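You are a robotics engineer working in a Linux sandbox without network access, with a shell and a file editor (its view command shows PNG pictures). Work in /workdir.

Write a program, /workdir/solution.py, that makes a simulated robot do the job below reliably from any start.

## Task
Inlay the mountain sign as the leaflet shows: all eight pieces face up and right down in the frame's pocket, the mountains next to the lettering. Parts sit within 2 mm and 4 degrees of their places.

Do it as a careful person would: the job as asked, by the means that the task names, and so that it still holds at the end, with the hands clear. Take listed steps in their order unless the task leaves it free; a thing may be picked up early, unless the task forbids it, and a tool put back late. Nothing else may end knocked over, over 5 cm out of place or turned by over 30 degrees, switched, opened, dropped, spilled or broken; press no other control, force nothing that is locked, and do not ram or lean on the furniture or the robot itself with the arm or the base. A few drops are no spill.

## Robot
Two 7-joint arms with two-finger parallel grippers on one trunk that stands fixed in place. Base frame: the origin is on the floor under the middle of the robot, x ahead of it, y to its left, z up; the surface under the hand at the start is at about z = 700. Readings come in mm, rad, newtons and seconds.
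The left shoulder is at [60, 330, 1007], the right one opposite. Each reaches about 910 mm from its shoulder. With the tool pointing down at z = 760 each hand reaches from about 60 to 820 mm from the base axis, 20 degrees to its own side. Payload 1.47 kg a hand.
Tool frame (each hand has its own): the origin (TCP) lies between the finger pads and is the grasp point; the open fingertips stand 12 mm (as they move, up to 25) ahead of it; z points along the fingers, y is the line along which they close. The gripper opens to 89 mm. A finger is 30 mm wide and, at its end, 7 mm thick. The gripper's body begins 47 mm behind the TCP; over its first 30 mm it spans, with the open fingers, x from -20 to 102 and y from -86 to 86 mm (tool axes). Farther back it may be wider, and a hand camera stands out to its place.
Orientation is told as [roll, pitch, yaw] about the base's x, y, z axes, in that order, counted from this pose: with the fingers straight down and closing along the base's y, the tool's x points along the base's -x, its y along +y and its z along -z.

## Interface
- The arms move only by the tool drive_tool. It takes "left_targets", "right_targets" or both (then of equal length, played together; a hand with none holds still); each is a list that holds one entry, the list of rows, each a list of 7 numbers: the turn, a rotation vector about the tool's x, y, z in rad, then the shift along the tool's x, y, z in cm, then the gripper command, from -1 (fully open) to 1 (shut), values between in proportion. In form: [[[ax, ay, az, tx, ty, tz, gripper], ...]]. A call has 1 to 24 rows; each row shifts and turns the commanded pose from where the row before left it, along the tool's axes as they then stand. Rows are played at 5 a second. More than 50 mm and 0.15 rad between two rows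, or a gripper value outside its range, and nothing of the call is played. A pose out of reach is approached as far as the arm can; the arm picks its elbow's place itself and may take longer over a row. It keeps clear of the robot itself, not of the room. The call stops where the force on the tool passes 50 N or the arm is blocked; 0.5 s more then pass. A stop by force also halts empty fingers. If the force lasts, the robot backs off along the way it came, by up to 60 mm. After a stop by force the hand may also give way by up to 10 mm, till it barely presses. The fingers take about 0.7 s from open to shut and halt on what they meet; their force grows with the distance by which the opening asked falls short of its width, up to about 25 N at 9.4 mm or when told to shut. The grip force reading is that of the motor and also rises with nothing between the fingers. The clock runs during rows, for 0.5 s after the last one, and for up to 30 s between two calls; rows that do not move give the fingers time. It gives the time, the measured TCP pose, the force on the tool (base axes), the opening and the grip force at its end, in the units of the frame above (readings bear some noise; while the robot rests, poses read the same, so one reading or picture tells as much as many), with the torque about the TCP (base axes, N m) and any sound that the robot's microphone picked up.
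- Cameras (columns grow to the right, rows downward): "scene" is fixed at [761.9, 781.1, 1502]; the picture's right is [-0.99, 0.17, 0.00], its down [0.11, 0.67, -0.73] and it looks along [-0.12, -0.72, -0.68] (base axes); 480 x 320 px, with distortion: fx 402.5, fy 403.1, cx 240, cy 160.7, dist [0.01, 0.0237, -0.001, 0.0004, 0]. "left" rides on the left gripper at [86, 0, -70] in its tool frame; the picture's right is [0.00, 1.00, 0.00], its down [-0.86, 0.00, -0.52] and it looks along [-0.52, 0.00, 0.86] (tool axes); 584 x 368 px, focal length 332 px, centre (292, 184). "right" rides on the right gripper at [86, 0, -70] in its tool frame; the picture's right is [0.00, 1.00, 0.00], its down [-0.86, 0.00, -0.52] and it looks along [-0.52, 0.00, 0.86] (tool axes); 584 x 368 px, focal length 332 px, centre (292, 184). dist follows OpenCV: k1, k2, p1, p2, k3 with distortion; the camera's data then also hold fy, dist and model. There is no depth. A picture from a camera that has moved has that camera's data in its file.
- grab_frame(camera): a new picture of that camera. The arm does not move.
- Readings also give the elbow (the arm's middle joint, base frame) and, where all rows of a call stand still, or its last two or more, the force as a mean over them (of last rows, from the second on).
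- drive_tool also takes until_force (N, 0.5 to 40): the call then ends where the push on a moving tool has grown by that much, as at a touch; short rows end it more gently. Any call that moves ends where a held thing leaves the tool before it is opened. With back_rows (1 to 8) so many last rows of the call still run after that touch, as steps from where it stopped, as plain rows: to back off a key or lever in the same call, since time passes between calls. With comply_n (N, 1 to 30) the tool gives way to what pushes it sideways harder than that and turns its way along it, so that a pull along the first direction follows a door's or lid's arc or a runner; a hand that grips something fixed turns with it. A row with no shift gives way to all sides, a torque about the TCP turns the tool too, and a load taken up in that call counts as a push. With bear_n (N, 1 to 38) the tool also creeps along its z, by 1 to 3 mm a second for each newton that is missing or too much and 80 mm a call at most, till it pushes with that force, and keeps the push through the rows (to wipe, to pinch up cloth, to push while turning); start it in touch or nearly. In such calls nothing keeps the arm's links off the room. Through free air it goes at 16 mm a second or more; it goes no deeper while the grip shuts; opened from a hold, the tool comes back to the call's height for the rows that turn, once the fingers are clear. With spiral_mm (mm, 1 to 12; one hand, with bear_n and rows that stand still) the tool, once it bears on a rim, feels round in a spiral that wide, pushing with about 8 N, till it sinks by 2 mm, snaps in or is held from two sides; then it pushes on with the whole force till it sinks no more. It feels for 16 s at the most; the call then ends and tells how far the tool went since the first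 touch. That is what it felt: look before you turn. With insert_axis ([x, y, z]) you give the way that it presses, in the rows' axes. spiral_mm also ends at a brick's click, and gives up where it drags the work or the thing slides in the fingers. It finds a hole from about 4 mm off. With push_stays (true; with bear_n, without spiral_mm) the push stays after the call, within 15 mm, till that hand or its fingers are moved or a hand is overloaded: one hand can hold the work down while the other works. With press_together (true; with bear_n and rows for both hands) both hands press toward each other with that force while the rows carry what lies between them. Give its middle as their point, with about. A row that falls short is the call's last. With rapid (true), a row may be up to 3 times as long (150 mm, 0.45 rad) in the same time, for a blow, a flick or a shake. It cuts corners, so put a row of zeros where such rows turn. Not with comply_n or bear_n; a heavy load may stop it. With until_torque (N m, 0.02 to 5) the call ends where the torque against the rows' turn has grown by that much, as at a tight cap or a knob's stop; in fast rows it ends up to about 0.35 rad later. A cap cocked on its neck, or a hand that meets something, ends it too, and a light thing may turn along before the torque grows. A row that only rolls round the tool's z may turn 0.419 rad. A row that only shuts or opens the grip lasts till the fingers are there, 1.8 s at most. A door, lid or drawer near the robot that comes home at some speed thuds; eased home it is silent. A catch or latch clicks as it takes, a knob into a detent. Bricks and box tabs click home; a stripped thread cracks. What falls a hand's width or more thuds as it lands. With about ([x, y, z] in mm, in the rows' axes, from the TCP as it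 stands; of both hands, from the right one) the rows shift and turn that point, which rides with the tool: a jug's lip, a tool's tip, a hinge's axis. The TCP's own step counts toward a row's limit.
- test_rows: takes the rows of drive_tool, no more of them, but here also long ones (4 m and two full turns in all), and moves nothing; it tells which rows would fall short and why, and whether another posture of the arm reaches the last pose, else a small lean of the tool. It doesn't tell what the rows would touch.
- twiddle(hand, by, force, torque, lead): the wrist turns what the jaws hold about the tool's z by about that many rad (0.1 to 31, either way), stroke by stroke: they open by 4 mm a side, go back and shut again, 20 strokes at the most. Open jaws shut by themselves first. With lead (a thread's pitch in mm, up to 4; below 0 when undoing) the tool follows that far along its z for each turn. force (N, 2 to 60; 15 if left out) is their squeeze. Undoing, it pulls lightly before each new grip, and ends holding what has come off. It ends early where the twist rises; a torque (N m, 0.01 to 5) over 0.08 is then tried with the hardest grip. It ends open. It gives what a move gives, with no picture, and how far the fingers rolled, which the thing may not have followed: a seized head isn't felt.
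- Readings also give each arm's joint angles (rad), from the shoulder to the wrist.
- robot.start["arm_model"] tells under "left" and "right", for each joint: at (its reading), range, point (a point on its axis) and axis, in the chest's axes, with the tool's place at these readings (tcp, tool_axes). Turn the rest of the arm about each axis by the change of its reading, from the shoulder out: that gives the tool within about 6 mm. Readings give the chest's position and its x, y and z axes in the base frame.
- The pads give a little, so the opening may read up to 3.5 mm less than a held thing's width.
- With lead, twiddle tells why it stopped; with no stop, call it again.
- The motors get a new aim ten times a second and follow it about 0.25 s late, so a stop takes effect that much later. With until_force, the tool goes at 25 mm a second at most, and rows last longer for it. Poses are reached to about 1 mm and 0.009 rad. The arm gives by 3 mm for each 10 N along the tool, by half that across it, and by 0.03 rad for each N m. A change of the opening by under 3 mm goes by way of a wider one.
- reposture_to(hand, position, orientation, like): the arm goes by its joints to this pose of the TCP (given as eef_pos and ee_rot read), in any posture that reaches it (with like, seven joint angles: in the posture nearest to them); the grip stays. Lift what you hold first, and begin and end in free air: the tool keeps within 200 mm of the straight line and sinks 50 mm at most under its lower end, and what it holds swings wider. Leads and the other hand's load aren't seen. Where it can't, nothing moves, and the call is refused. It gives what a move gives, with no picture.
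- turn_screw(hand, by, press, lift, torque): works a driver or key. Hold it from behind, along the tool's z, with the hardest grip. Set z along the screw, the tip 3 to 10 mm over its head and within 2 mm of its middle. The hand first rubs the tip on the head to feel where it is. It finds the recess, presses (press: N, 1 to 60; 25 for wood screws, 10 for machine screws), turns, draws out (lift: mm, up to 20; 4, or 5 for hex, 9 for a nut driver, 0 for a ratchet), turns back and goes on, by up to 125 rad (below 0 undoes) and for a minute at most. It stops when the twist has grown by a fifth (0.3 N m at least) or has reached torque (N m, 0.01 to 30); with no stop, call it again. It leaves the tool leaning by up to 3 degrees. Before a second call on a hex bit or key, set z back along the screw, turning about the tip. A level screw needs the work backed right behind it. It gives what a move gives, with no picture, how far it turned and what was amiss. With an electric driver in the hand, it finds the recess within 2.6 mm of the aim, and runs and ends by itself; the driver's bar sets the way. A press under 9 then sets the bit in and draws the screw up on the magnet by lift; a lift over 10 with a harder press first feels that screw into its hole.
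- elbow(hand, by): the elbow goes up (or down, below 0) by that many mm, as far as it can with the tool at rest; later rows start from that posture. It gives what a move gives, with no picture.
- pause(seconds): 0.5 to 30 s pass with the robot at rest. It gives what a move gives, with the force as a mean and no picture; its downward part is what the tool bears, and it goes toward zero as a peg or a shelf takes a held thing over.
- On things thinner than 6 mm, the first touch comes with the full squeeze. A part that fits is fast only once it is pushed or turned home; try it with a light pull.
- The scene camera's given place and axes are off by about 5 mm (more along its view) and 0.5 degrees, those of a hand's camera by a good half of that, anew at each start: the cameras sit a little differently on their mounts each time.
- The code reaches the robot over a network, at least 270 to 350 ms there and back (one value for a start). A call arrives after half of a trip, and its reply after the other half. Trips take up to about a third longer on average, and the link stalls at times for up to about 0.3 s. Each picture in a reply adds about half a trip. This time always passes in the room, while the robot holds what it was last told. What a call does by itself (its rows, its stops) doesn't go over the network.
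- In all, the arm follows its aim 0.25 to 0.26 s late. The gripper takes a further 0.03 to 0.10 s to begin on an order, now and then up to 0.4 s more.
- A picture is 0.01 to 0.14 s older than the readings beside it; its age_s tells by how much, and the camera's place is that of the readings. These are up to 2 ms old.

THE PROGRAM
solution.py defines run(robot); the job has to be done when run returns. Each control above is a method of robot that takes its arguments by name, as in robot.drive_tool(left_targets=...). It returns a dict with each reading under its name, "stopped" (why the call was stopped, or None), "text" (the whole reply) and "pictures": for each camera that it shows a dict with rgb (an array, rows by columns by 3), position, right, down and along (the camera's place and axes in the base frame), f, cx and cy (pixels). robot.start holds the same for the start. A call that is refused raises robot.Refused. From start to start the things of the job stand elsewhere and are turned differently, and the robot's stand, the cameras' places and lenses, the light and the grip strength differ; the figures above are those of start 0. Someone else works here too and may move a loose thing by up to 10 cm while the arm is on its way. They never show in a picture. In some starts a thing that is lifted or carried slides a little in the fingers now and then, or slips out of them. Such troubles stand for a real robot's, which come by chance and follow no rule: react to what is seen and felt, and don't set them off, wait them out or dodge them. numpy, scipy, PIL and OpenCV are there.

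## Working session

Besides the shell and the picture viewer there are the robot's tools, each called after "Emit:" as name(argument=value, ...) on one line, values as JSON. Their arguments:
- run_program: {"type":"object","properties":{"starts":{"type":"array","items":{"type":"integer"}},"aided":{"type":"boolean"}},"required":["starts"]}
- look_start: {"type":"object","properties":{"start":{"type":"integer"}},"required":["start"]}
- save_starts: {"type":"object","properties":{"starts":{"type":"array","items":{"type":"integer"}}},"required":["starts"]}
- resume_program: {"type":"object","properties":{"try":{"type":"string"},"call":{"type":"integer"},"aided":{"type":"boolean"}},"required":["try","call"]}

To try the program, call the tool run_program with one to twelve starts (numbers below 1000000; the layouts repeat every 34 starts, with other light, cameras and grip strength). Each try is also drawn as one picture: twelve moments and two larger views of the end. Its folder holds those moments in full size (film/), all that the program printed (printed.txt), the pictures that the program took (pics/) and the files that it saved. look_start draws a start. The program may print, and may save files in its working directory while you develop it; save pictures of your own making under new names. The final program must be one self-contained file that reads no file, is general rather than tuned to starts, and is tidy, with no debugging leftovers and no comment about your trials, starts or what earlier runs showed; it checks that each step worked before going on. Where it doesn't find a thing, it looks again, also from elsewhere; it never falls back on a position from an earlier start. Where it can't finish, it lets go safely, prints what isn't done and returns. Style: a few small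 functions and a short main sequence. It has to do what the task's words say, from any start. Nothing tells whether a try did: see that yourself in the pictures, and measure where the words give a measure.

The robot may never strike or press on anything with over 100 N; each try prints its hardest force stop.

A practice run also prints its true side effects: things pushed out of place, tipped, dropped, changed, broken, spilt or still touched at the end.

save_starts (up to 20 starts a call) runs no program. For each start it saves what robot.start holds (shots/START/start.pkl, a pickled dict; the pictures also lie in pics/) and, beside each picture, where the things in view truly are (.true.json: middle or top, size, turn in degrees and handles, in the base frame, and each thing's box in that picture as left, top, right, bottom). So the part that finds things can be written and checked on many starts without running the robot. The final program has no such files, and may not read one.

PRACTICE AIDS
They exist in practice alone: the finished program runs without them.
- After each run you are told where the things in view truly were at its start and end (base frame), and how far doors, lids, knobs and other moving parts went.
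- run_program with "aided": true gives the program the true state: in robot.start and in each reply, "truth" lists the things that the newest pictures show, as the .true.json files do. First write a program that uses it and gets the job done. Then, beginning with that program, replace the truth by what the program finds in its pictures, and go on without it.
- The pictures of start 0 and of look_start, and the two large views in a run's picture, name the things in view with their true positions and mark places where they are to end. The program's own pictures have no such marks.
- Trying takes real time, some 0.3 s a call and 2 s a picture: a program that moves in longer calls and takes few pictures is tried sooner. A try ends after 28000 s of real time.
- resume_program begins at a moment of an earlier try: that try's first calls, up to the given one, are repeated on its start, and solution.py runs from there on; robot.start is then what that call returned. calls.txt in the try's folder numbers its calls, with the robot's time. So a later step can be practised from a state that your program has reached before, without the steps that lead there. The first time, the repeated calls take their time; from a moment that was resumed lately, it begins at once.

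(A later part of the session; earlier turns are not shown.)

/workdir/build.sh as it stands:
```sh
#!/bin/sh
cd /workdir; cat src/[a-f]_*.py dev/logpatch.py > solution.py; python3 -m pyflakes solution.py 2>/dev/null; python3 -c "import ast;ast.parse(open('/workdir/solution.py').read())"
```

```bash
cd /workdir && cat src/b_vision.py
```

```text
# ---------------------------------------------------------------- seeing

def camera_pose(picture):
    pose = shift(*picture["position"])
    axes = np.array([picture["right"], picture["down"], picture["along"]]).T
    pose[:3, :3] = Rotation.from_matrix(axes).as_matrix()
    return pose


def table_white(rgb):
    """The colour of the bright, neutral part of a picture."""
    top = rgb.max(2).astype(float)
    neutral = top - rgb.min(2) < 0.2 * top
    return np.median(rgb[neutral & (top >= np.percentile(top[neutral], 60))], axis=0)


def colour_masks(rgb, white):
    r, g, b = np.moveaxis((cv2.GaussianBlur(rgb, (0, 0), 0.7) + 3) / white, 2, 0)
    warm, yellow, bright = np.log(r / g), np.log(g / b), np.maximum(r, b)
    masks = {
        "blue": ((warm + yellow < -0.36) & (bright > 0.2)) | ((yellow > 0.65) & (warm < 0.4)),
        "red": warm > 0.56,
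        "brown": (warm - 0.6 * yellow > 0.09) & (warm > 0.16) & (warm < 0.56) & (bright < 0.9),
        "maple": (warm + yellow > 0.15) & (yellow > 0.06) & (yellow < 0.45)
                 & (warm - 0.6 * yellow < 0.09) & (bright > 0.4),
    }
    return {name: mask.astype(np.float32) for name, mask in masks.items()}


def sample(image, pixels):
    return map_coordinates(image, [pixels[..., 1], pixels[..., 0]], order=1, mode="nearest")


class View:
    """A picture from a hand camera, with the pose that the hand had."""

    def __init__(self, arm, picture):
        self.arm = arm
        self.rgb = picture["rgb"].astype(np.float32)
        self.hand = camera_pose(picture) @ inverse(arm.given_mount)
        self.focal = picture["f"]
        self.centre = np.array([picture["cx"], picture["cy"]]) - 0.5
        self.size = np.array(self.rgb.shape[1::-1])
        self.masks = colour_masks(self.rgb, arm.white)
        self.hidden = np.zeros(self.rgb.shape[:2], np.uint8)
        for box, side in itertools.product(hand_boxes(arm.read("finger_gap"))[:3], (1, -1)):
            self.hide(self.hand, np.array(list(itertools.product(*box.T))) * [1, side, 1], 1)

    def hide(self, pose, corners, margin):
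        hull = cv2.convexHull(np.round(self.project(pose, corners)).astype(np.int32))
        cv2.fillConvexPoly(self.hidden, hull, 1)
        cv2.polylines(self.hidden, [hull], True, 1, 2 * margin)

    def behind(self, things):
        """The same view without the parts that these things cover."""
        view = copy.copy(self)
        view.hidden = self.hidden.copy()
        for thing in things:
            view.hide(thing.pose, thing.corners, 4)
        return view

    @property
    def camera(self):
        return self.hand @ self.arm.mount

    def pixels(self, seen):
        """Pixels of points given in the camera's axes."""
        return seen[:, :2] / np.maximum(seen[:, 2:], 5) * self.focal + self.centre

    def project(self, pose, points):
        return self.pixels(apply(inverse(self.camera) @ pose, points))

    def rays(self, pixels):
        return np.c_[(pixels - self.centre) / self.focal, np.ones(len(pixels))]

    def point_at(self, pixel, z):
        """Where a pixel's ray comes down to a height, or None."""
        camera = self.camera
        ray = camera[:3, :3] @ self.rays(np.array([pixel]))[0]
        return camera[:3, 3] + ray * (z - camera[2, 3]) / ray[2] if ray[2] < -0.2 else None

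    def shows(self, pixels, margin=0):
        inside = ((pixels >= margin) & (pixels <= self.size - 1 - margin)).all(axis=-1)
        return inside & (sample(self.hidden, pixels) == 0)


def edge_points(thing, pose, view, inner):
    """Points on a thing's outline in a view, and on its inner edges if asked.

    Returns them with their edges' directions and the normals away from the thing's colour.
    """
    eye = (inverse(pose) @ view.camera)[:3, 3]
    found = []
    for edges, is_lip in ((thing.edges, False), (thing.lips if inner else [], True)):
        for a, b, one, other in edges:
            sight, along = unit(eye - (a + b) / 2), unit(b - a)
            least, most = sorted([one @ sight, other @ sight])
            out = unit(np.cross(along, sight))
            out *= np.sign(out @ (one + other if least <= 0 else other))
            if most < 0.05:
                continue
            if is_lip:
                offset = 0
            elif least <= 0:
                offset = thing.rounding * out
            elif inner and least > 0.12 and not thing.lips:
                offset = thing.rounding * unit(one + other)
            else:
                continue
            length = np.linalg.norm(np.diff(view.project(pose, np.array([a, b])), axis=0))
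            steps = np.linspace(0, 1, int(np.clip(length / 8, 2, 24)) + 2)[1:-1, None]
            points = a + steps * (b - a) + offset
            found += [(p, along, out) for p in points[~thing.snowy(points)]]
    found = np.array(found).reshape(-1, 3, 3)
    return np.moveaxis(found[view.shows(view.project(pose, found[:, 0]), 5)], 1, 0)


def match_edges(thing, pose, view, reach):
    """Look across each edge for its place in the picture: by colour if far, by contrast if near.

    Returns the matched points, their pixels and normals, and how many points were looked for.
    """
    near = reach < 5
    points, along, out = edge_points(thing, pose, view, near)
    pixels = view.project(pose, points)
    tangent = unit(view.project(pose, points + along) - pixels)
    normal = tangent[:, ::-1] * [1, -1]
    normal *= np.sign(((view.project(pose, points + out) - pixels) * normal).sum(1))[:, None]
    offsets = np.arange(-reach - 3, reach + 3.1, 0.5)
    grid = (pixels[:, None, None] + offsets[:, None, None] * normal[:, None, None]
            + np.arange(-3, 4, 1.5)[:, None] * tangent[:, None, None])
    if near:
        rgb = np.stack([sample(view.rgb[..., c], grid).mean(2) for c in range(3)], axis=-1)
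        energy = gaussian_filter1d(np.square(np.gradient(rgb, axis=1)).sum(2), 1.6, axis=1)
        strength = np.sqrt(energy[:, 6:-6]) / 2
    else:
        own = sample(view.masks[thing.colour], grid).mean(2)
        strength = own[:, 3:-9] + own[:, 1:-11] - own[:, 9:-3] - own[:, 11:-1]
    offsets, index = offsets[6:-6], np.arange(len(points))
    best = (strength * (1 - 0.3 * (offsets / reach) ** 2)).argmax(1).clip(1, len(offsets) - 2)
    low, peak, high = (strength[index, best + k] for k in (-1, 0, 1))
    fine = (0.5 * (low - high) / np.minimum(low - 2 * peak + high, -1e-6)).clip(-1, 1)
    matched = pixels + normal * (offsets[best] + 0.5 * fine)[:, None]
    return points[peak > 1], matched[peak > 1], normal[peak > 1], len(points)


def solve(residuals, x, spread, scale):
    """Robust Gauss-Newton steps from x, held back by the spread expected of each unknown."""
    stiffness = np.diag(1 / np.square(spread))
    for softness in (4, 2, 1, 1):
        now = residuals(x)
        slope = np.array([residuals(x + 1e-4 * e) - now for e in np.eye(len(x))]).T / 1e-4
        weight = 1 / (1 + (now / (scale * softness)) ** 2) ** 2 / (2 * scale) ** 2
        x = x - np.linalg.solve((slope.T * weight) @ slope + stiffness,
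                                (slope.T * weight) @ now + stiffness @ x)
    return x


FLAT = np.array([30, 30, 1e-3, 1e-5, 1e-5, 0.5])       # spreads: may only slide and turn
LEVEL = np.array([30, 30, 2, 1e-5, 1e-5, 0.5])         # may also lie higher or lower
SETTLED = np.array([30, 30, 0.1, 1e-5, 1e-5, 0.5])
FREE = np.array([30, 30, 20, 0.4, 0.4, 0.5])
MOUNT = np.array([3, 3, 3, 0.007, 0.007, 0.007])


def fit(thing, start, views, spread=FLAT, reaches=(12, 6, 3, 2), mount=False):
    """Fit a thing's edges to the views, with the camera's mount too if asked.

    Returns the pose and the share of the edge points that lie on an edge in the pictures.
    """
    arm, spread = views[0].arm, np.r_[spread, MOUNT] if mount else spread
    x = np.zeros(len(spread))

    def place(x):
        if mount:
            arm.mount = arm.given_mount @ twist(x[6:])
        return start @ twist(x[:6])

    def residuals(x):
        pose = place(x)
        return np.concatenate([((view.project(pose, points) - pixels) * normal).sum(1)
                               for view, (points, pixels, normal, _) in zip(views, matches)])

    for reach in reaches:
        matches = [match_edges(thing, place(x), view, reach) for view in views]
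        x = solve(residuals, x, spread, reach / 4)
    return place(x), (np.abs(residuals(x)) < 0.8).sum() / max(12, sum(m[3] for m in matches))


def stencil(thing, pose, view):
    """Weights that add up a colour mask to 1 where the thing lies so, and their corner pixel."""
    hull = cv2.convexHull(view.project(pose, thing.corners).astype(np.float32))[:, 0]
    border = max(2, int(0.1 * np.sqrt(cv2.contourArea(hull))))
    corner = np.floor(hull.min(0)).astype(int) - border
    body = np.zeros((np.ceil(hull.max(0)).astype(int) - corner + border + 1)[::-1], np.uint8)
    cv2.fillConvexPoly(body, np.round((hull - corner) * 8).astype(np.int32), 1, shift=3)
    ring = cv2.dilate(body, np.ones((2 * border + 1,) * 2, np.uint8)) - body
    if isinstance(thing, Frame):
        pocket = view.project(pose, at_height(rectangle(*POCKET), RIM))
        cv2.fillConvexPoly(body, np.round(pocket - corner).astype(np.int32), 0)
    elif thing.peak is not None:
        snow = view.project(pose, np.r_[thing.face[thing.snowy(thing.face)], [thing.peak]])
        cv2.fillConvexPoly(body, cv2.convexHull(np.round(snow - corner).astype(np.int32)), 0)
    return (body / body.sum() - ring / ring.sum()).astype(np.float32), corner


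def window(image, corner, size):
    """A part of an image, filled up with zeros beyond its borders."""
    move = np.array([[1, 0, -corner[0]], [0, 1, -corner[1]]], float)
    return cv2.warpAffine(image, move, tuple(int(n) for n in size), flags=cv2.INTER_NEAREST)


def likeness(thing, pose, view):
    """How well the patch of the thing's colour has its outline: 1 at best."""
    middle = apply(inverse(view.camera) @ pose, np.zeros((1, 3)))
    if middle[0, 2] < 60 or np.abs(view.pixels(middle) - view.centre).max() > view.centre[0]:
        return 0.0
    weights, corner = stencil(thing, pose, view)
    return float((window(view.masks[thing.colour], corner, weights.shape[::-1]) * weights).sum())


def candidates(thing, view, z):
    """Rough poses of a thing lying flat, the best few for each patch of its colour."""
    mask = view.masks[thing.colour]
    patches = cv2.morphologyEx(mask, cv2.MORPH_OPEN, np.ones((5, 5), np.uint8)).astype(np.uint8)
    _, _, stats, middles = cv2.connectedComponentsWithStats(patches)
    for (x, y, w, h, area), middle in zip(stats[1:], middles[1:]):
        spot = view.point_at(middle, z + thing.height / 2)
        if spot is None or np.hypot(*spot[:2]) > 1100:
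            continue
        place = shift(spot[0], spot[1], z)
        expected = (stencil(thing, place, view)[0] > 0).sum()
        if not 0.4 * expected < area < 5 * expected:
            continue
        found = []
        for yaw in np.radians(np.arange(0, 360, 10)):
            weights, corner = stencil(thing, place @ turn(z=yaw), view)
            slack = np.array([w, h]) // 2
            scores = cv2.matchTemplate(window(mask, corner - slack, weights.shape[::-1] + 2 * slack),
                                       weights, cv2.TM_CCORR)
            _, score, _, where = cv2.minMaxLoc(scores)
            spot = view.point_at(middle + where - slack, z + thing.height / 2)
            if spot is not None and score > 0.45:
                found.append((score, shift(spot[0], spot[1], z) @ turn(z=yaw)))
        kept = []
        for _, pose in sorted(found, key=lambda f: -f[0]):
            if len(kept) < 3 and all(apart(pose, k)[0] > 20 or apart(pose, k)[1] > 0.5 for k in kept):
                kept.append(pose)
        yield from kept


def painted(thing, pose, view):
    """Whether the frame's lettering or a mountain's snow shows where it belongs."""
    if isinstance(thing, Frame):
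        strip = np.mgrid[-67:-55:1.0, -70:70:1.0][::-1].reshape(2, -1).T
        grey = sample(view.rgb[..., 1], view.project(pose, at_height(strip, RIM))).reshape(12, -1)
        return np.median(np.abs(grey[:, 4:] - grey[:, :-4]).mean(0)) > 0.06 * grey.mean()
    if thing.peak is None:
        return True
    grey = sample(view.rgb[..., 1], view.project(pose, thing.face))
    snow = np.linalg.norm(thing.face - thing.peak, axis=1) < 13
    own = sample(view.masks[thing.colour], view.project(pose, thing.face[snow]))
    return own.mean() < 0.5 and np.median(grey[snow]) > 1.6 * np.median(grey[~snow])


def quality(thing, pose, views, support):
    """How sure a fit is, from 0 to 1."""
    if not any(painted(thing, pose, view) for view in views):
        return 0.0
    return (support + np.mean([likeness(thing, pose, view) for view in views])) / 2


def sightings(thing, views, z, spread=LEVEL):
    """Fitted poses at which the views may show a thing, each with its quality, the best first."""
    found = []
    for view in views:
        for pose in candidates(thing, view, z):
            if any(apart(pose, p)[0] < 8 and apart(pose, p)[1] < 0.2 for _, p in found):
                continue
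            pose, _ = fit(thing, pose, [view], reaches=(12, 6))
            shown = [v for v in views if v is view or v.shows(v.project(pose, thing.face)).all()]
            pose, support = fit(thing, pose, shown, spread, reaches=(6, 3, 2))
            found.append((quality(thing, pose, shown, support), pose))
    return sorted(found, key=lambda f: -f[0])


class Evidence:
    """What a view says for or against many poses of a piece at once."""

    def __init__(self, view, piece, others):
        self.view, self.piece = view, piece
        own = view.masks[piece.colour]
        self.own = cv2.morphologyEx(own, cv2.MORPH_CLOSE, np.ones((9, 9), np.uint8))
        self.unexplained = own * (1 - view.behind(others).hidden)
        grey = cv2.GaussianBlur(np.log(view.rgb + 20) * 60 - 150, (0, 0), 0.7).clip(0, 255)
        edges = cv2.Canny(grey.astype(np.uint8), 8, 16, L2gradient=True) > 0
        dx, dy = (cv2.Sobel(grey, -1, *order) for order in ((1, 0), (0, 1)))
        across = np.arctan2(2 * (dx * dy).sum(2), (dx ** 2 - dy ** 2).sum(2))
        self.distance = np.array([
            cv2.distanceTransform(np.uint8(~edges | (np.cos(across - k * np.pi / 6) < 0.85)), cv2.DIST_L2, 3)
            for k in range(12)])

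    def look_up(self, image, pixels, *layer):
        column, row = np.moveaxis(np.round(pixels).clip(0, self.view.size - 1).astype(int), -1, 0)
        return image[(*layer, row, column)]

    def score(self, poses, blur):
        piece, seen = self.piece, inverse(self.view.camera) @ poses

        def project(points):
            moved = np.einsum("nij,pj->npi", seen[:, :3, :3], points) + seen[:, None, :3, 3]
            return self.view.pixels(moved.reshape(-1, 3)).reshape(len(poses), -1, 2)

        a, b, one, other = np.moveaxis(np.array(piece.edges), 1, 0)
        sight = -np.einsum("nji,nj->ni", seen[:, :3, :3], seen[:, :3, 3])[:, None] - a
        facing = ((sight * one).sum(2) > 0) | ((sight * other).sum(2) > 0)
        start, end = project(a), project(b)
        way = end - start
        layer = np.round(np.arctan2(-way[..., 0], way[..., 1]) * 12 / np.pi).astype(int) % 12
        pixels = start + np.linspace(0.1, 0.9, 5)[:, None, None, None] * way
        weight = facing * np.linalg.norm(way, axis=2) * (1 - self.look_up(self.view.hidden, pixels))
        near = np.exp(-self.look_up(self.distance, pixels, layer) / blur)
        middle = piece.corners.mean(0)
        inner = project(middle + 0.75 * (piece.corners - middle))
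        outer = project(middle + 1.3 * (np.r_[piece.corners, (a + b) / 2] - middle))
        return ((near * weight).sum((0, 2)) / (weight.sum((0, 2)) + 1)
                + 0.5 * np.maximum(self.look_up(self.own, inner), self.look_up(self.view.hidden, inner)).mean(1)
                - 0.3 * self.look_up(self.unexplained, outer).mean(1))


def locate(piece, views, others, spot, level):
    """The pose of a piece that lies anyhow near a spot, and how well it fits the views."""
    random, evidence = np.random.default_rng(0), [Evidence(view, piece, others) for view in views]
    grid = np.mgrid[-130:130:4, -130:130:4, 8:58:4].reshape(3, -1).T + [*spot, level]
    votes = [np.where(e.view.shows(pixels), 3 * e.look_up(e.own, pixels) - 2, 0)
             for e in evidence for pixels in [e.view.project(np.eye(4), grid)]]
    grid = grid[np.sum(votes, axis=0) >= 2]
    grid = grid[cKDTree(np.concatenate([apply(t.pose, t.skin) for t in others])).query(grid)[0] > 8]
    for thing in others:
        local = apply(inverse(thing.pose), grid)
        grid = grid[~np.all([(local[:, :2] - a) @ n < 0 for a, _, n in sides(thing.outline)], axis=0)
                    | (local[:, 2] > (FLOOR if thing.lips else thing.height))]
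    if len(grid) < 10:
        return None, 0.0

    def scattered(count, distance, angles):
        poses = np.tile(np.eye(4), (count, 1, 1))
        poses[:, :3, :3] = Rotation.from_rotvec(random.normal(size=(count, 3)) * angles).as_matrix()
        poses[:, :3, 3] = random.normal(size=(count, 3)) * distance
        return poses

    def scores(poses, blur):
        lowest = (poses[:, 2, :3] @ (piece.corners - middle).T).min(1) + poses[:, 2, 3]
        return (np.mean([e.score(poses @ shift(*-middle), blur) for e in evidence], axis=0)
                - np.maximum(level - 1 - lowest, 0) / 30)

    middle, found = np.array([0, 0, piece.height / 2]), []
    face = copy.copy(piece)                 # the lower edges may be hidden in the pocket
    face.edges = piece.edges[::3]
    for tilt in (0.25, 0.25, 0.25, 3):
        poses = scattered(8000, 0, [0, 0, 9]) @ scattered(8000, 2, [tilt, tilt, 0])
        poses[:, :3, 3] += random.choice(grid, len(poses))
        poses = poses[np.argsort(-scores(poses, 6))[:60]]
        for size in np.geomspace(4, 0.6, 14):
            tried = poses @ scattered(20 * len(poses), size, size / 25).reshape(20, -1, 4, 4)
            tried[0] = poses
            merit = scores(tried.reshape(-1, 4, 4), 1 + size).reshape(20, -1)
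            order = np.argsort(-merit.max(0))[:int(0.85 * len(poses)) + 1]
            poses = tried[merit.argmax(0)[order], order]
        found += [fit(face if slant(pose) < 1 else piece, pose @ shift(*-middle), views, FREE, (4, 3, 2))
                  for pose in poses[:2]]
    return max(found, key=lambda f: f[1] + scores((f[0] @ shift(*middle))[None], 1.5)[0])


def stereo(first, others):
    """Points on sharp edges, in the first camera's axes, from a sweep over depths."""
    def detail(view, coarse=3):
        grey = 330 * np.sqrt(view.rgb.mean(2) / float(first.arm.white.mean()))
        return cv2.GaussianBlur(grey, (0, 0), 0.8) - cv2.GaussianBlur(grey, (0, 0), coarse)

    def edges(image):
        return cv2.Canny((128 + image / 2).clip(0, 255).astype(np.uint8), 15, 22, L2gradient=True)

    def near_edges(image):
        return cv2.blur(image, (7, 7))[rows, columns]

    lens = np.array([[first.focal, 0, first.centre[0]], [0, first.focal, first.centre[1]], [0, 0, 1]])
    own = detail(first)
    sharp = edges(detail(first, 30)) & cv2.dilate(edges(own), np.ones((2, 2), np.uint8))
    rows, columns = np.nonzero(sharp * (1 - cv2.dilate(first.hidden, np.ones((15, 15), np.uint8))))
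    nearness = np.linspace(1 / 900, 1 / 170, 240)
    scores = np.ones((len(others), len(nearness), len(rows)), np.float32)
    for view, score in zip(others, scores):
        between, image = inverse(view.camera) @ first.camera, detail(view)
        for k, near in enumerate(nearness):
            warp = lens @ (between[:3, :3] + np.outer(between[:3, 3], [0, 0, near])) @ inverse(lens)
            seen = cv2.warpPerspective(image, warp, own.shape[::-1],
                                       flags=cv2.INTER_LINEAR | cv2.WARP_INVERSE_MAP)
            score[k] = 2 * near_edges(seen * own) / (near_edges(seen ** 2 + own ** 2) + 1)
    worst, scores = scores.min(0), scores.mean(0)
    best, index = scores.argmax(0).clip(1, len(nearness) - 2), np.arange(len(rows))
    low, peak, high = (scores[best + k, index] for k in (-1, 0, 1))
    rival = np.where(np.abs(np.arange(len(nearness))[:, None] - best) > 4, worst, -1).max(0)
    fine = (0.5 * (low - high) / np.minimum(low - 2 * peak + high, -1e-6)).clip(-1, 1)
    depth = 1 / (nearness[best] + fine * (nearness[1] - nearness[0]))
    sure = worst[best, index] > np.maximum(0.72, rival + 0.1)
    points = (first.rays(np.c_[columns, rows]) * depth[:, None])[sure]
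    return points[cKDTree(points).query_ball_point(points, 8, return_length=True) >= 5]
```

```bash
cd /workdir && ./build.sh && wc solution.py
```

```text
 1552  8594 71139 solution.py
```

Emit:
run_program(starts=[0,17,21,22])

```text
start 0: the program ran to its end; ended at 725 s after 389 calls; force stops 0; side effects: none; picture: runs/012_start0/film.png
truly, at the start (base frame, mm): maple sign frame middle [589.0, -118.0, 710.0], turned -121.0 degrees; brown mountain piece middle [486.0, -264.0, 712.0], turned 119.0 degrees; blue sky piece middle [370.0, -93.0, 709.0], turned -105.0 degrees; red mountain piece middle [585.0, 115.0, 712.0], turned -136.0 degrees; blue sky piece middle [648.0, 180.0, 709.0], turned -112.0 degrees; brown mountain piece middle [425.0, -29.0, 712.0], turned -149.0 degrees; blue sky piece middle [654.0, 36.0, 709.0], turned -126.0 degrees; red mountain piece middle [782.0, -72.0, 712.0], turned -137.0 degrees; blue sky piece middle [490.0, 20.0, 709.0], turned -143.0 degrees; cast cap lifter middle [745.0, 147.0, 711.0], turned -121.0 degrees
truly, at the end (base frame, mm): maple sign frame middle [584.0, -118.0, 710.0], turned -121.0 degrees; brown mountain piece middle [609.0, -63.0, 725.0], turned -121.0 degrees; blue sky piece middle [636.0, -79.0, 722.0], turned -121.0 degrees; red mountain piece middle [589.0, -97.0, 725.0], turned -121.0 degrees; blue sky piece middle [622.0, -117.0, 722.0], turned -120.0 degrees; brown mountain piece middle [565.0, -129.0, 725.0], turned -121.0 degrees; blue sky piece middle [602.0, -151.0, 722.0], turned -120.0 degrees; red mountain piece middle [545.0, -164.0, 725.0], turned -121.0 degrees; blue sky piece middle [606.0, 162.0, 709.0], turned -122.0 degrees
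truly, parts that move: sanding disc turns from 0 (shut) to 360 (open) degrees: 0 at the start, 0 to 0 on the way, 0 at the end
31 roll -0.76/-0.92
[389 725s] PLAN blue sky piece 4 left 1.98 39.70 57.70 <-2.1 5.4 41.3 az -90.0 z -0.00,0.28> None
[389 725s] PLAN blue sky piece 4 left 2.01 39.70 57.70 <-2.1 6.5 40.7 az -90.0 z -0.00,0.21> None
[389 725s] PLAN blue sky piece 4 left 2.18 39.70 57.70 <-2.1 7.6 40.0 az -90.0 z -0.00,0.14> None
[389 725s] PLAN blue sky piece 4 left 0.00 39.70 57.70 <-2.1 -0.0 30.6 az -90.0 z 0.00,0.00> <593.9 125.2 699.5 yaw -120.6 tilt 0.0,0.0>
[389 725s] PLAN blue sky piece 4 left 0.17 39.70 57.70 <-2.1 -1.1 31.5 az -90.0 z -0.00,0.09> <593.9 125.2 699.5 yaw -120.6 tilt 0.0,0.0>
[389 725s] PLAN blue sky piece 4 left 0.17 39.70 57.70 <-2.1 1.1 31.5 az -90.0 z 0.00,-0.09> <593.9 125.2 699.5 yaw -120.6 tilt 0.0,0.0>
[389 725s] PLAN blue sky piece 4 left 0.35 39.70 57.70 <-2.1 -2.1 32.2 az -90.0 z -0.00,0.17> <593.9 125.2 699.5 yaw -120.6 tilt 0.0,0.0>
[389 725s] PLAN blue sky piece 4 left 0.35 39.70 57.70 <-2.1 2.1 32.2 az -90.0 z 0.00,-0.17> <593.9 125.2 699.5 yaw -120.6 tilt 0.0,0.0>
[389 725s] PLAN blue sky piece 4 left 0.40 55.39 73.39 <-0.8 8.7 28.4 az 138.0 z 0.00,0.00> <593.9 125.2 699.5 yaw -120.6 tilt 0.0,0.0>
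[389 725s] PLAN blue sky piece 4 left 0.40 55.39 73.39 <-0.8 8.7 28.4 az -42.0 z 0.00,0.00> <593.9 125.2 699.5 yaw -120.6 tilt 0.0,0.0>
[389 725s] PLAN blue sky piece 4 left 0.40 74.51 89.00 <17.8 -8.0 23.9 az -0.0 z 0.00,0.00> <593.9 125.2 699.5 yaw -120.6 tilt 0.0,0.0>
[389 725s] PLAN blue sky piece 4 left 0.40 74.51 89.00 <17.8 -8.0 23.9 az 180.0 z 0.00,0.00> <593.9 125.2 699.5 yaw -120.6 tilt 0.0,0.0>
[389 725s] PLAN blue sky piece 4 left 0.52 39.70 57.70 <-2.1 3.0 32.6 az -90.0 z 0.00,-0.26> <593.9 125.2 699.5 yaw -120.6 tilt 0.0,0.0>
[389 725s] PLAN blue sky piece 4 left 0.57 55.39 73.39 <-1.4 9.3 29.3 az 138.0 z 0.06,-0.06> <593.9 125.2 699.5 yaw -120.6 tilt 0.0,0.0>
[389 725s] PLAN blue sky piece 4 left 0.57 55.39 73.39 <-0.1 8.1 29.3 az 138.0 z -0.06,0.06> <593.9 125.2 699.5 yaw -120.6 tilt 0.0,0.0>
[389 725s] PLAN blue sky piece 4 left 0.57 55.39 73.39 <-0.1 8.1 29.3 az -42.0 z -0.06,0.06> <593.9 125.2 699.5 yaw -120.6 tilt 0.0,0.0>
[389 725s] PLAN blue sky piece 4 left 0.57 55.39 73.39 <-1.4 9.3 29.3 az -42.0 z 0.06,-0.06> <593.9 125.2 699.5 yaw -120.6 tilt 0.0,0.0>
[389 725s] PLAN blue sky piece 4 left 0.57 74.51 89.00 <18.2 -8.0 24.8 az -0.0 z -0.09,0.00> <593.9 125.2 699.5 yaw -120.6 tilt 0.0,0.0>
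Looking again: no way to get hold of the blue sky piece 4.
Giving up: too many tries.
Not done: the blue sky piece 4 is not inlaid.

start 17: the program crashed; ended at 604 s after 317 calls; force stops 0; side effects: sign sky is still touched; picture: runs/012_start17/film.png
truly, at the start (base frame, mm): maple sign frame middle [647.0, -112.0, 710.0], turned -133.0 degrees; brown mountain piece middle [560.0, -246.0, 712.0], turned -108.0 degrees; blue sky piece middle [455.0, -144.0, 709.0], turned -110.0 degrees; red mountain piece middle [631.0, 91.0, 712.0], turned -145.0 degrees; blue sky piece middle [717.0, 187.0, 709.0], turned -114.0 degrees; brown mountain piece middle [477.0, -29.0, 712.0], turned -121.0 degrees; blue sky piece middle [763.0, 18.0, 709.0], turned -132.0 degrees; red mountain piece middle [851.0, -50.0, 712.0], turned -146.0 degrees; blue sky piece middle [562.0, 0.0, 709.0], turned -146.0 degrees; cast cap lifter middle [816.0, 147.0, 711.0], turned -121.0 degrees
truly, at the end (base frame, mm): maple sign frame middle [647.0, -112.0, 710.0], turned -133.0 degrees; brown mountain piece middle [683.0, -64.0, 725.0], turned -133.0 degrees; blue sky piece middle [706.0, -86.0, 722.0], turned -133.0 degrees; red mountain piece middle [656.0, -93.0, 725.0], turned -133.0 degrees; blue sky piece middle [684.0, -120.0, 722.0], turned -133.0 degrees; brown mountain piece middle [625.0, -120.0, 725.0], turned -134.0 degrees; blue sky piece middle [371.0, -302.0, 955.0], turned -23.0 degrees; red mountain piece middle [598.0, -149.0, 725.0], turned -134.0 degrees; blue sky piece middle [562.0, 0.0, 709.0], turned -146.0 degrees
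]   at right <748.5 4.4 782.9 az -132.0 z 0.38,0.42> stretch 579 roll -0.91/-0.98
[299 562s]   track blue sky piece 3 [0.71 0.98] <-1.8 0.5 1.3 yaw 0.5 tilt 1.1,4.1>
[300 567s]   at right <461.3 -72.6 778.2 az -136.6 z 0.36,0.47> stretch 341 roll -1.86/-2.47
[301 567s]   track blue sky piece 3 [0.95] <-0.0 0.0 0.0 yaw 0.0 tilt -0.0,-0.0>
[303 575s] laid <-0.4 -0.2 2.4 yaw -0.1 tilt -0.0,0.1>
[305 579s] PLAN blue sky piece 3 right 0.00 39.70 57.70 <1.3 4.9 38.1 az -90.0 z 0.00,0.00> None
[307 583s]   at right <477.0 -59.2 797.7 az 136.8 z 0.00,-0.00> stretch 422 roll 1.33/-1.31
[308 583s]   track blue sky piece 3 [0.86] <1.9 0.2 0.0 yaw -1.7 tilt 0.0,-0.0>
[310 590s] gripped 39.70 39.70 <-0.6 -0.2 -0.5 yaw -0.2 tilt 0.1,-0.3>
[311 593s]   at right <476.2 -60.6 800.6 az 135.4 z 0.00,-0.00> stretch 421 roll 1.36/-1.29
[312 593s]   track blue sky piece 3 [0.68 0.90] <-0.7 -0.3 -0.9 yaw 0.3 tilt 0.6,-1.4>
[313 596s]   at right <599.4 -127.9 800.7 az 136.3 z 0.02,-0.00> stretch 498 roll 1.13/-1.82
Looking again: the right arm fell short.
[314 597s]   at right <599.4 -127.5 801.2 az 136.3 z 0.02,-0.00> stretch 498 roll 1.13/-1.80
Looking again: the right arm fell short.
[315 598s]   at right <599.1 -125.2 801.9 az 136.3 z 0.02,-0.00> stretch 499 roll 1.14/-1.80
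Looking again: the right arm fell short.
[316 600s]   at right <598.8 -124.0 802.0 az 136.3 z 0.02,-0.00> stretch 499 roll 1.14/-1.80
Looking again: the right arm fell short.
Giving up: too many tries.
[317 604s]   at right <374.3 -294.0 984.6 az -112.9 z 0.01,-0.00> stretch 327 roll -1.05/-3.06
Traceback (most recent call last):
  File "solution.py", line 1549, in run
    try: _run(_Proxy(robot))
         ~~~~^^^^^^^^^^^^^^^
  File "solution.py", line 1497, in run
    park(bench, bench.active)
    ~~~~^^^^^^^^^^^^^^^^^^^^^
  File "solution.py", line 1108, in park
    travel(bench, arm, pose)
    ~~~~~~^^^^^^^^^^^^^^^^^^
  File "solution.py", line 1080, in travel
    arm.follow(way_to(bench, arm, pose))
    ~~~~~~~~~~^^^^^^^^^^^^^^^^^^^^^^^^^^
  File "solution.py", line 1532, in _follow2
    try: _follow(self,poses)
         ~~~~~~~^^^^^^^^^^^^
  File "solution.py", line 722, in follow
    raise Trouble(stopped or f"the {self.side} arm fell short")
<run_path>.Trouble: the right arm fell short

start 21: the program ran to its end; ended at 617 s after 343 calls; force stops 0; side effects: none; picture: runs/012_start21/film.png
truly, at the start (base frame, mm): maple sign frame middle [454.0, 284.0, 710.0], turned -89.0 degrees; brown mountain piece middle [409.0, 113.0, 712.0], turned -107.0 degrees; blue sky piece middle [303.0, 108.0, 709.0], turned -79.0 degrees; red mountain piece middle [271.0, 444.0, 712.0], turned -109.0 degrees; blue sky piece middle [280.0, 521.0, 709.0], turned -83.0 degrees; brown mountain piece middle [302.0, 213.0, 712.0], turned -91.0 degrees; blue sky piece middle [362.0, 458.0, 709.0], turned -105.0 degrees; red mountain piece middle [480.0, 428.0, 712.0], turned -77.0 degrees; blue sky piece middle [291.0, 315.0, 709.0], turned -80.0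 degrees; cast cap lifter middle [373.0, 581.0, 711.0], turned -76.0 degrees; leaflet middle [559.0, 695.0, 833.0], turned -92.0 degrees; cast cap lifter middle [393.0, 690.0, 711.0], turned -88.0 degrees
truly, at the end (base frame, mm): maple sign frame middle [448.0, 285.0, 710.0], turned -89.0 degrees; brown mountain piece middle [440.0, 345.0, 725.0], turned -89.0 degrees; blue sky piece middle [472.0, 346.0, 722.0], turned -89.0 degrees; red mountain piece middle [441.0, 306.0, 725.0], turned -89.0 degrees; blue sky piece middle [480.0, 306.0, 722.0], turned -89.0 degrees; brown mountain piece middle [438.0, 266.0, 725.0], turned -89.0 degrees; blue sky piece middle [480.0, 267.0, 722.0], turned -89.0 degrees; red mountain piece middle [438.0, 226.0, 725.0], turned -89.0 degrees; blue sky piece middle [473.0, 227.0, 722.0], turned -89.0 degrees; cast cap lifter middle [373.0, 581.0, 711.0], turned -76.0 degrees; hose cuff middle [390.0, -725.0, 859.0], turned -90.0 degrees
sture of the arm reaches the last pose)
[297 523s] PLAN blue sky piece 4 right 0.17 39.70 57.70 <-2.1 -1.1 31.5 az -90.0 z -0.00,0.09> <312.2 112.9 699.5 yaw -88.7 tilt 0.0,0.0>
  test: right hand would fall short: row 6, 7, 8 (row 6: the arm would meet the other arm; short by 11.0 mm and 0.017 rad; another posture of the arm reaches the last pose)
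[298 523s] PLAN blue sky piece 4 right 0.35 39.70 57.70 <-2.1 -2.1 32.2 az -90.0 z -0.00,0.17> <312.2 112.9 699.5 yaw -88.7 tilt 0.0,0.0>
[300 532s]   at right <285.6 313.3 790.3 az -170.0 z 0.17,0.03> stretch 587 roll 1.22/1.25
[301 532s]   track blue sky piece 4 [0.91] <1.4 1.0 0.0 yaw 0.2 tilt 0.0,-0.0>
[306 542s] gripped 39.70 39.70 <-0.2 0.9 -0.1 yaw 0.3 tilt -0.0,0.5>
[307 545s]   at right <286.9 313.9 793.3 az -170.1 z 0.17,0.03> stretch 588 roll 1.21/1.24
[308 545s]   track blue sky piece 4 [0.88] <0.0 0.8 0.0 yaw -0.0 tilt 0.0,-0.3>
[309 548s]   at right <298.3 113.4 791.9 az -178.8 z 0.18,0.01> stretch 408 roll 1.34/1.35
[310 548s]   track blue sky piece 4 [0.82] <-0.1 -0.0 0.0 yaw -0.0 tilt -0.0,-0.4>
[312 556s] laid <-0.1 0.9 0.2 yaw 0.3 tilt -0.1,-0.1>
[314 560s] PLAN blue sky piece 4 right 0.51 39.70 57.70 <-2.1 8.6 39.1 az 90.0 z 0.00,0.07> None
[317 568s]   at right <316.3 114.7 798.6 az 1.0 z 0.07,-0.00> stretch 430 roll -2.01/-1.75
[318 568s]   track blue sky piece 4 [0.81] <1.2 -0.6 0.0 yaw -0.1 tilt 0.0,0.0>
[323 578s] gripped 40.20 39.70 <-0.5 -0.7 0.3 yaw 0.2 tilt 0.2,0.1>
[324 580s]   at right <316.1 114.4 800.9 az 1.1 z 0.07,-0.01> stretch 432 roll -2.02/-1.76
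[325 580s]   track blue sky piece 4 [0.72 0.92] <1.5 0.4 -1.3 yaw -0.1 tilt 0.1,2.2>
[326 584s]   at right <490.9 222.6 804.3 az 1.4 z 0.04,0.01> stretch 619 roll -2.24/-2.05
[327 584s]   track blue sky piece 4 [0.85] <-0.1 -0.1 0.1 yaw 0.0 tilt -0.0,0.0>
[327 584s]   track frame [0.93] <0.8 0.9 0.0 yaw 0.0 tilt 0.0,-0.0>
[333 592s]   track blue sky piece 4 [0.65 0.43] <0.2 -0.1 0.0 yaw 0.0 tilt 0.0,0.1>
[333 592s]   track frame [0.96] <-0.2 -0.2 -0.0 yaw -0.0 tilt 0.0,0.0>
[335 596s] aimed <-0.9 -0.5 2.1 yaw -0.0 tilt 0.2,0.2> 6.61 [2.00 -3.10 -0.60] False
[336 599s] entered <-0.8 -0.5 -4.4 yaw -0.0 tilt 0.1,0.1> 0.13 [1.20 -3.20 1.40] False
[337 601s] rested <-0.8 -0.4 -4.5 yaw -0.1 tilt 0.0,0.1> 0.03 [0.70 -1.50 -0.10] False
[341 610s] touched -0.09 [0.30 -1.20 0.00] stopped in row 14 (right hand): the force on the tool changed by as mu
[343 617s]   at right <308.1 -348.5 1038.7 az -90.0 z 0.00,0.00> stretch 328 roll -1.65/-1.65

start 22: the program ran to its end; ended at 243 s after 130 calls; force stops 0; side effects: none; picture: runs/012_start22/film.png
truly, at the start (base frame, mm): maple sign frame middle [654.0, -32.0, 710.0], turned -135.0 degrees; brown mountain piece middle [489.0, -90.0, 712.0], turned -126.0 degrees; blue sky piece middle [443.0, -22.0, 709.0], turned 133.0 degrees; red mountain piece middle [660.0, 168.0, 712.0], turned -145.0 degrees; blue sky piece middle [732.0, 261.0, 709.0], turned -129.0 degrees; brown mountain piece middle [512.0, 63.0, 712.0], turned -138.0 degrees; blue sky piece middle [756.0, 106.0, 709.0], turned -137.0 degrees; red mountain piece middle [819.0, 45.0, 712.0], turned -150.0 degrees; blue sky piece middle [589.0, 114.0, 709.0], turned -126.0 degrees
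truly, at the end (base frame, mm): maple sign frame middle [654.0, -32.0, 710.0], turned -135.0 degrees; brown mountain piece middle [656.0, -40.0, 724.0], turned -77.0 degrees; blue sky piece middle [443.0, -22.0, 709.0], turned 133.0 degrees; red mountain piece middle [660.0, 168.0, 712.0], turned -145.0 degrees; blue sky piece middle [732.0, 261.0, 709.0], turned -129.0 degrees; brown mountain piece middle [512.0, 63.0, 712.0], turned -138.0 degrees; blue sky piece middle [756.0, 106.0, 709.0], turned -137.0 degrees; red mountain piece middle [819.0, 45.0, 712.0], turned -150.0 degrees; blue sky piece middle [589.0, 114.0, 709.0], turned -126.0 degrees
the brown mountain piece 1.
[107 190s]   at right <577.2 46.1 952.1 az -45.1 z 0.00,0.00> stretch 595 roll -1.73/-1.56
[108 190s] frame [0.95 0.00 0.00] <653.2 -32.5 699.3 yaw -135.3 tilt 0.0,-0.0>
[110 195s]   at right <649.7 -17.5 895.3 az -104.9 z 0.05,0.19> stretch 574 roll -0.95/-0.81
[113 199s]   at right <573.1 5.8 876.7 az -30.2 z 0.13,-0.07> stretch 532 roll -1.90/-1.71
[116 203s]   at right <638.1 -25.3 922.4 az -60.2 z -0.15,0.25> stretch 605 roll -1.79/-1.60
[117 203s] found brown mountain piece 3 0.89 <506.3 65.8 699.3 yaw -137.9 tilt 0.0,-0.0>
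[117 203s] found blue sky piece 1 0.85 <436.9 -30.6 699.3 yaw 133.0 tilt 0.0,0.0>
[117 203s] found red mountain piece 4 0.79 <816.7 53.5 699.3 yaw -149.8 tilt -0.0,0.0>
[117 203s] found blue sky piece 3 0.79 <759.4 104.4 699.3 yaw -136.9 tilt -0.0,-0.0>
[117 203s] located brown mountain piece 1 0.82 <641.6 -38.6 732.2 az 103.8 z 0.97,0.23> <69.8 11.3 19.8 az -120.9 z -0.86,0.52>
Looking again: no way to get hold of the brown mountain piece 1.
[120 216s] frame [0.94 0.00 0.00] <653.2 -32.3 699.3 yaw -135.3 tilt -0.0,-0.0>
[122 221s]   at right <651.1 -18.4 894.9 az -105.0 z 0.05,0.19> stretch 573 roll -0.96/-0.81
[125 225s]   at right <571.3 3.8 876.0 az -29.9 z 0.13,-0.07> stretch 530 roll -1.91/-1.72
[128 229s]   at right <637.9 -28.1 923.5 az -59.7 z -0.15,0.25> stretch 604 roll -1.80/-1.62
[129 229s] found brown mountain piece 3 0.90 <506.6 65.8 699.3 yaw -137.8 tilt 0.0,-0.0>
[129 229s] found blue sky piece 1 0.85 <437.1 -30.5 699.3 yaw 132.9 tilt 0.0,0.0>
[129 229s] found blue sky piece 3 0.79 <759.5 104.7 699.3 yaw -136.9 tilt -0.0,-0.0>
[129 229s] found red mountain piece 4 0.77 <817.0 53.6 699.3 yaw -150.2 tilt -0.0,-0.0>
[129 229s] found blue sky piece 4 0.74 <592.4 107.4 699.3 yaw -126.5 tilt 0.0,-0.0>
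[129 229s] located brown mountain piece 1 0.83 <641.7 -38.4 732.3 az 103.8 z 0.97,0.23> <69.8 11.4 19.9 az -120.9 z -0.85,0.52>
Looking again: no way to get hold of the brown mountain piece 1.
Giving up: too many tries.
[130 243s]   at right <308.7 -345.4 1041.7 az -90.3 z -0.00,-0.00> stretch 331 roll -1.63/-1.82
Not done: the brown mountain piece 1 is not inlaid.
Not done: the red mountain piece 2 is not inlaid.
Not done: the brown mountain piece 3 is not inlaid.
Not done: the red mountain piece 4 is not inlaid.
Not done: the blue sky piece 1 is not inlaid.
Not done: the blue sky piece 2 is not inlaid.
Not done: the blue sky piece 3 is not inlaid.
Not done: the blue sky piece 4 is not inlaid.
```

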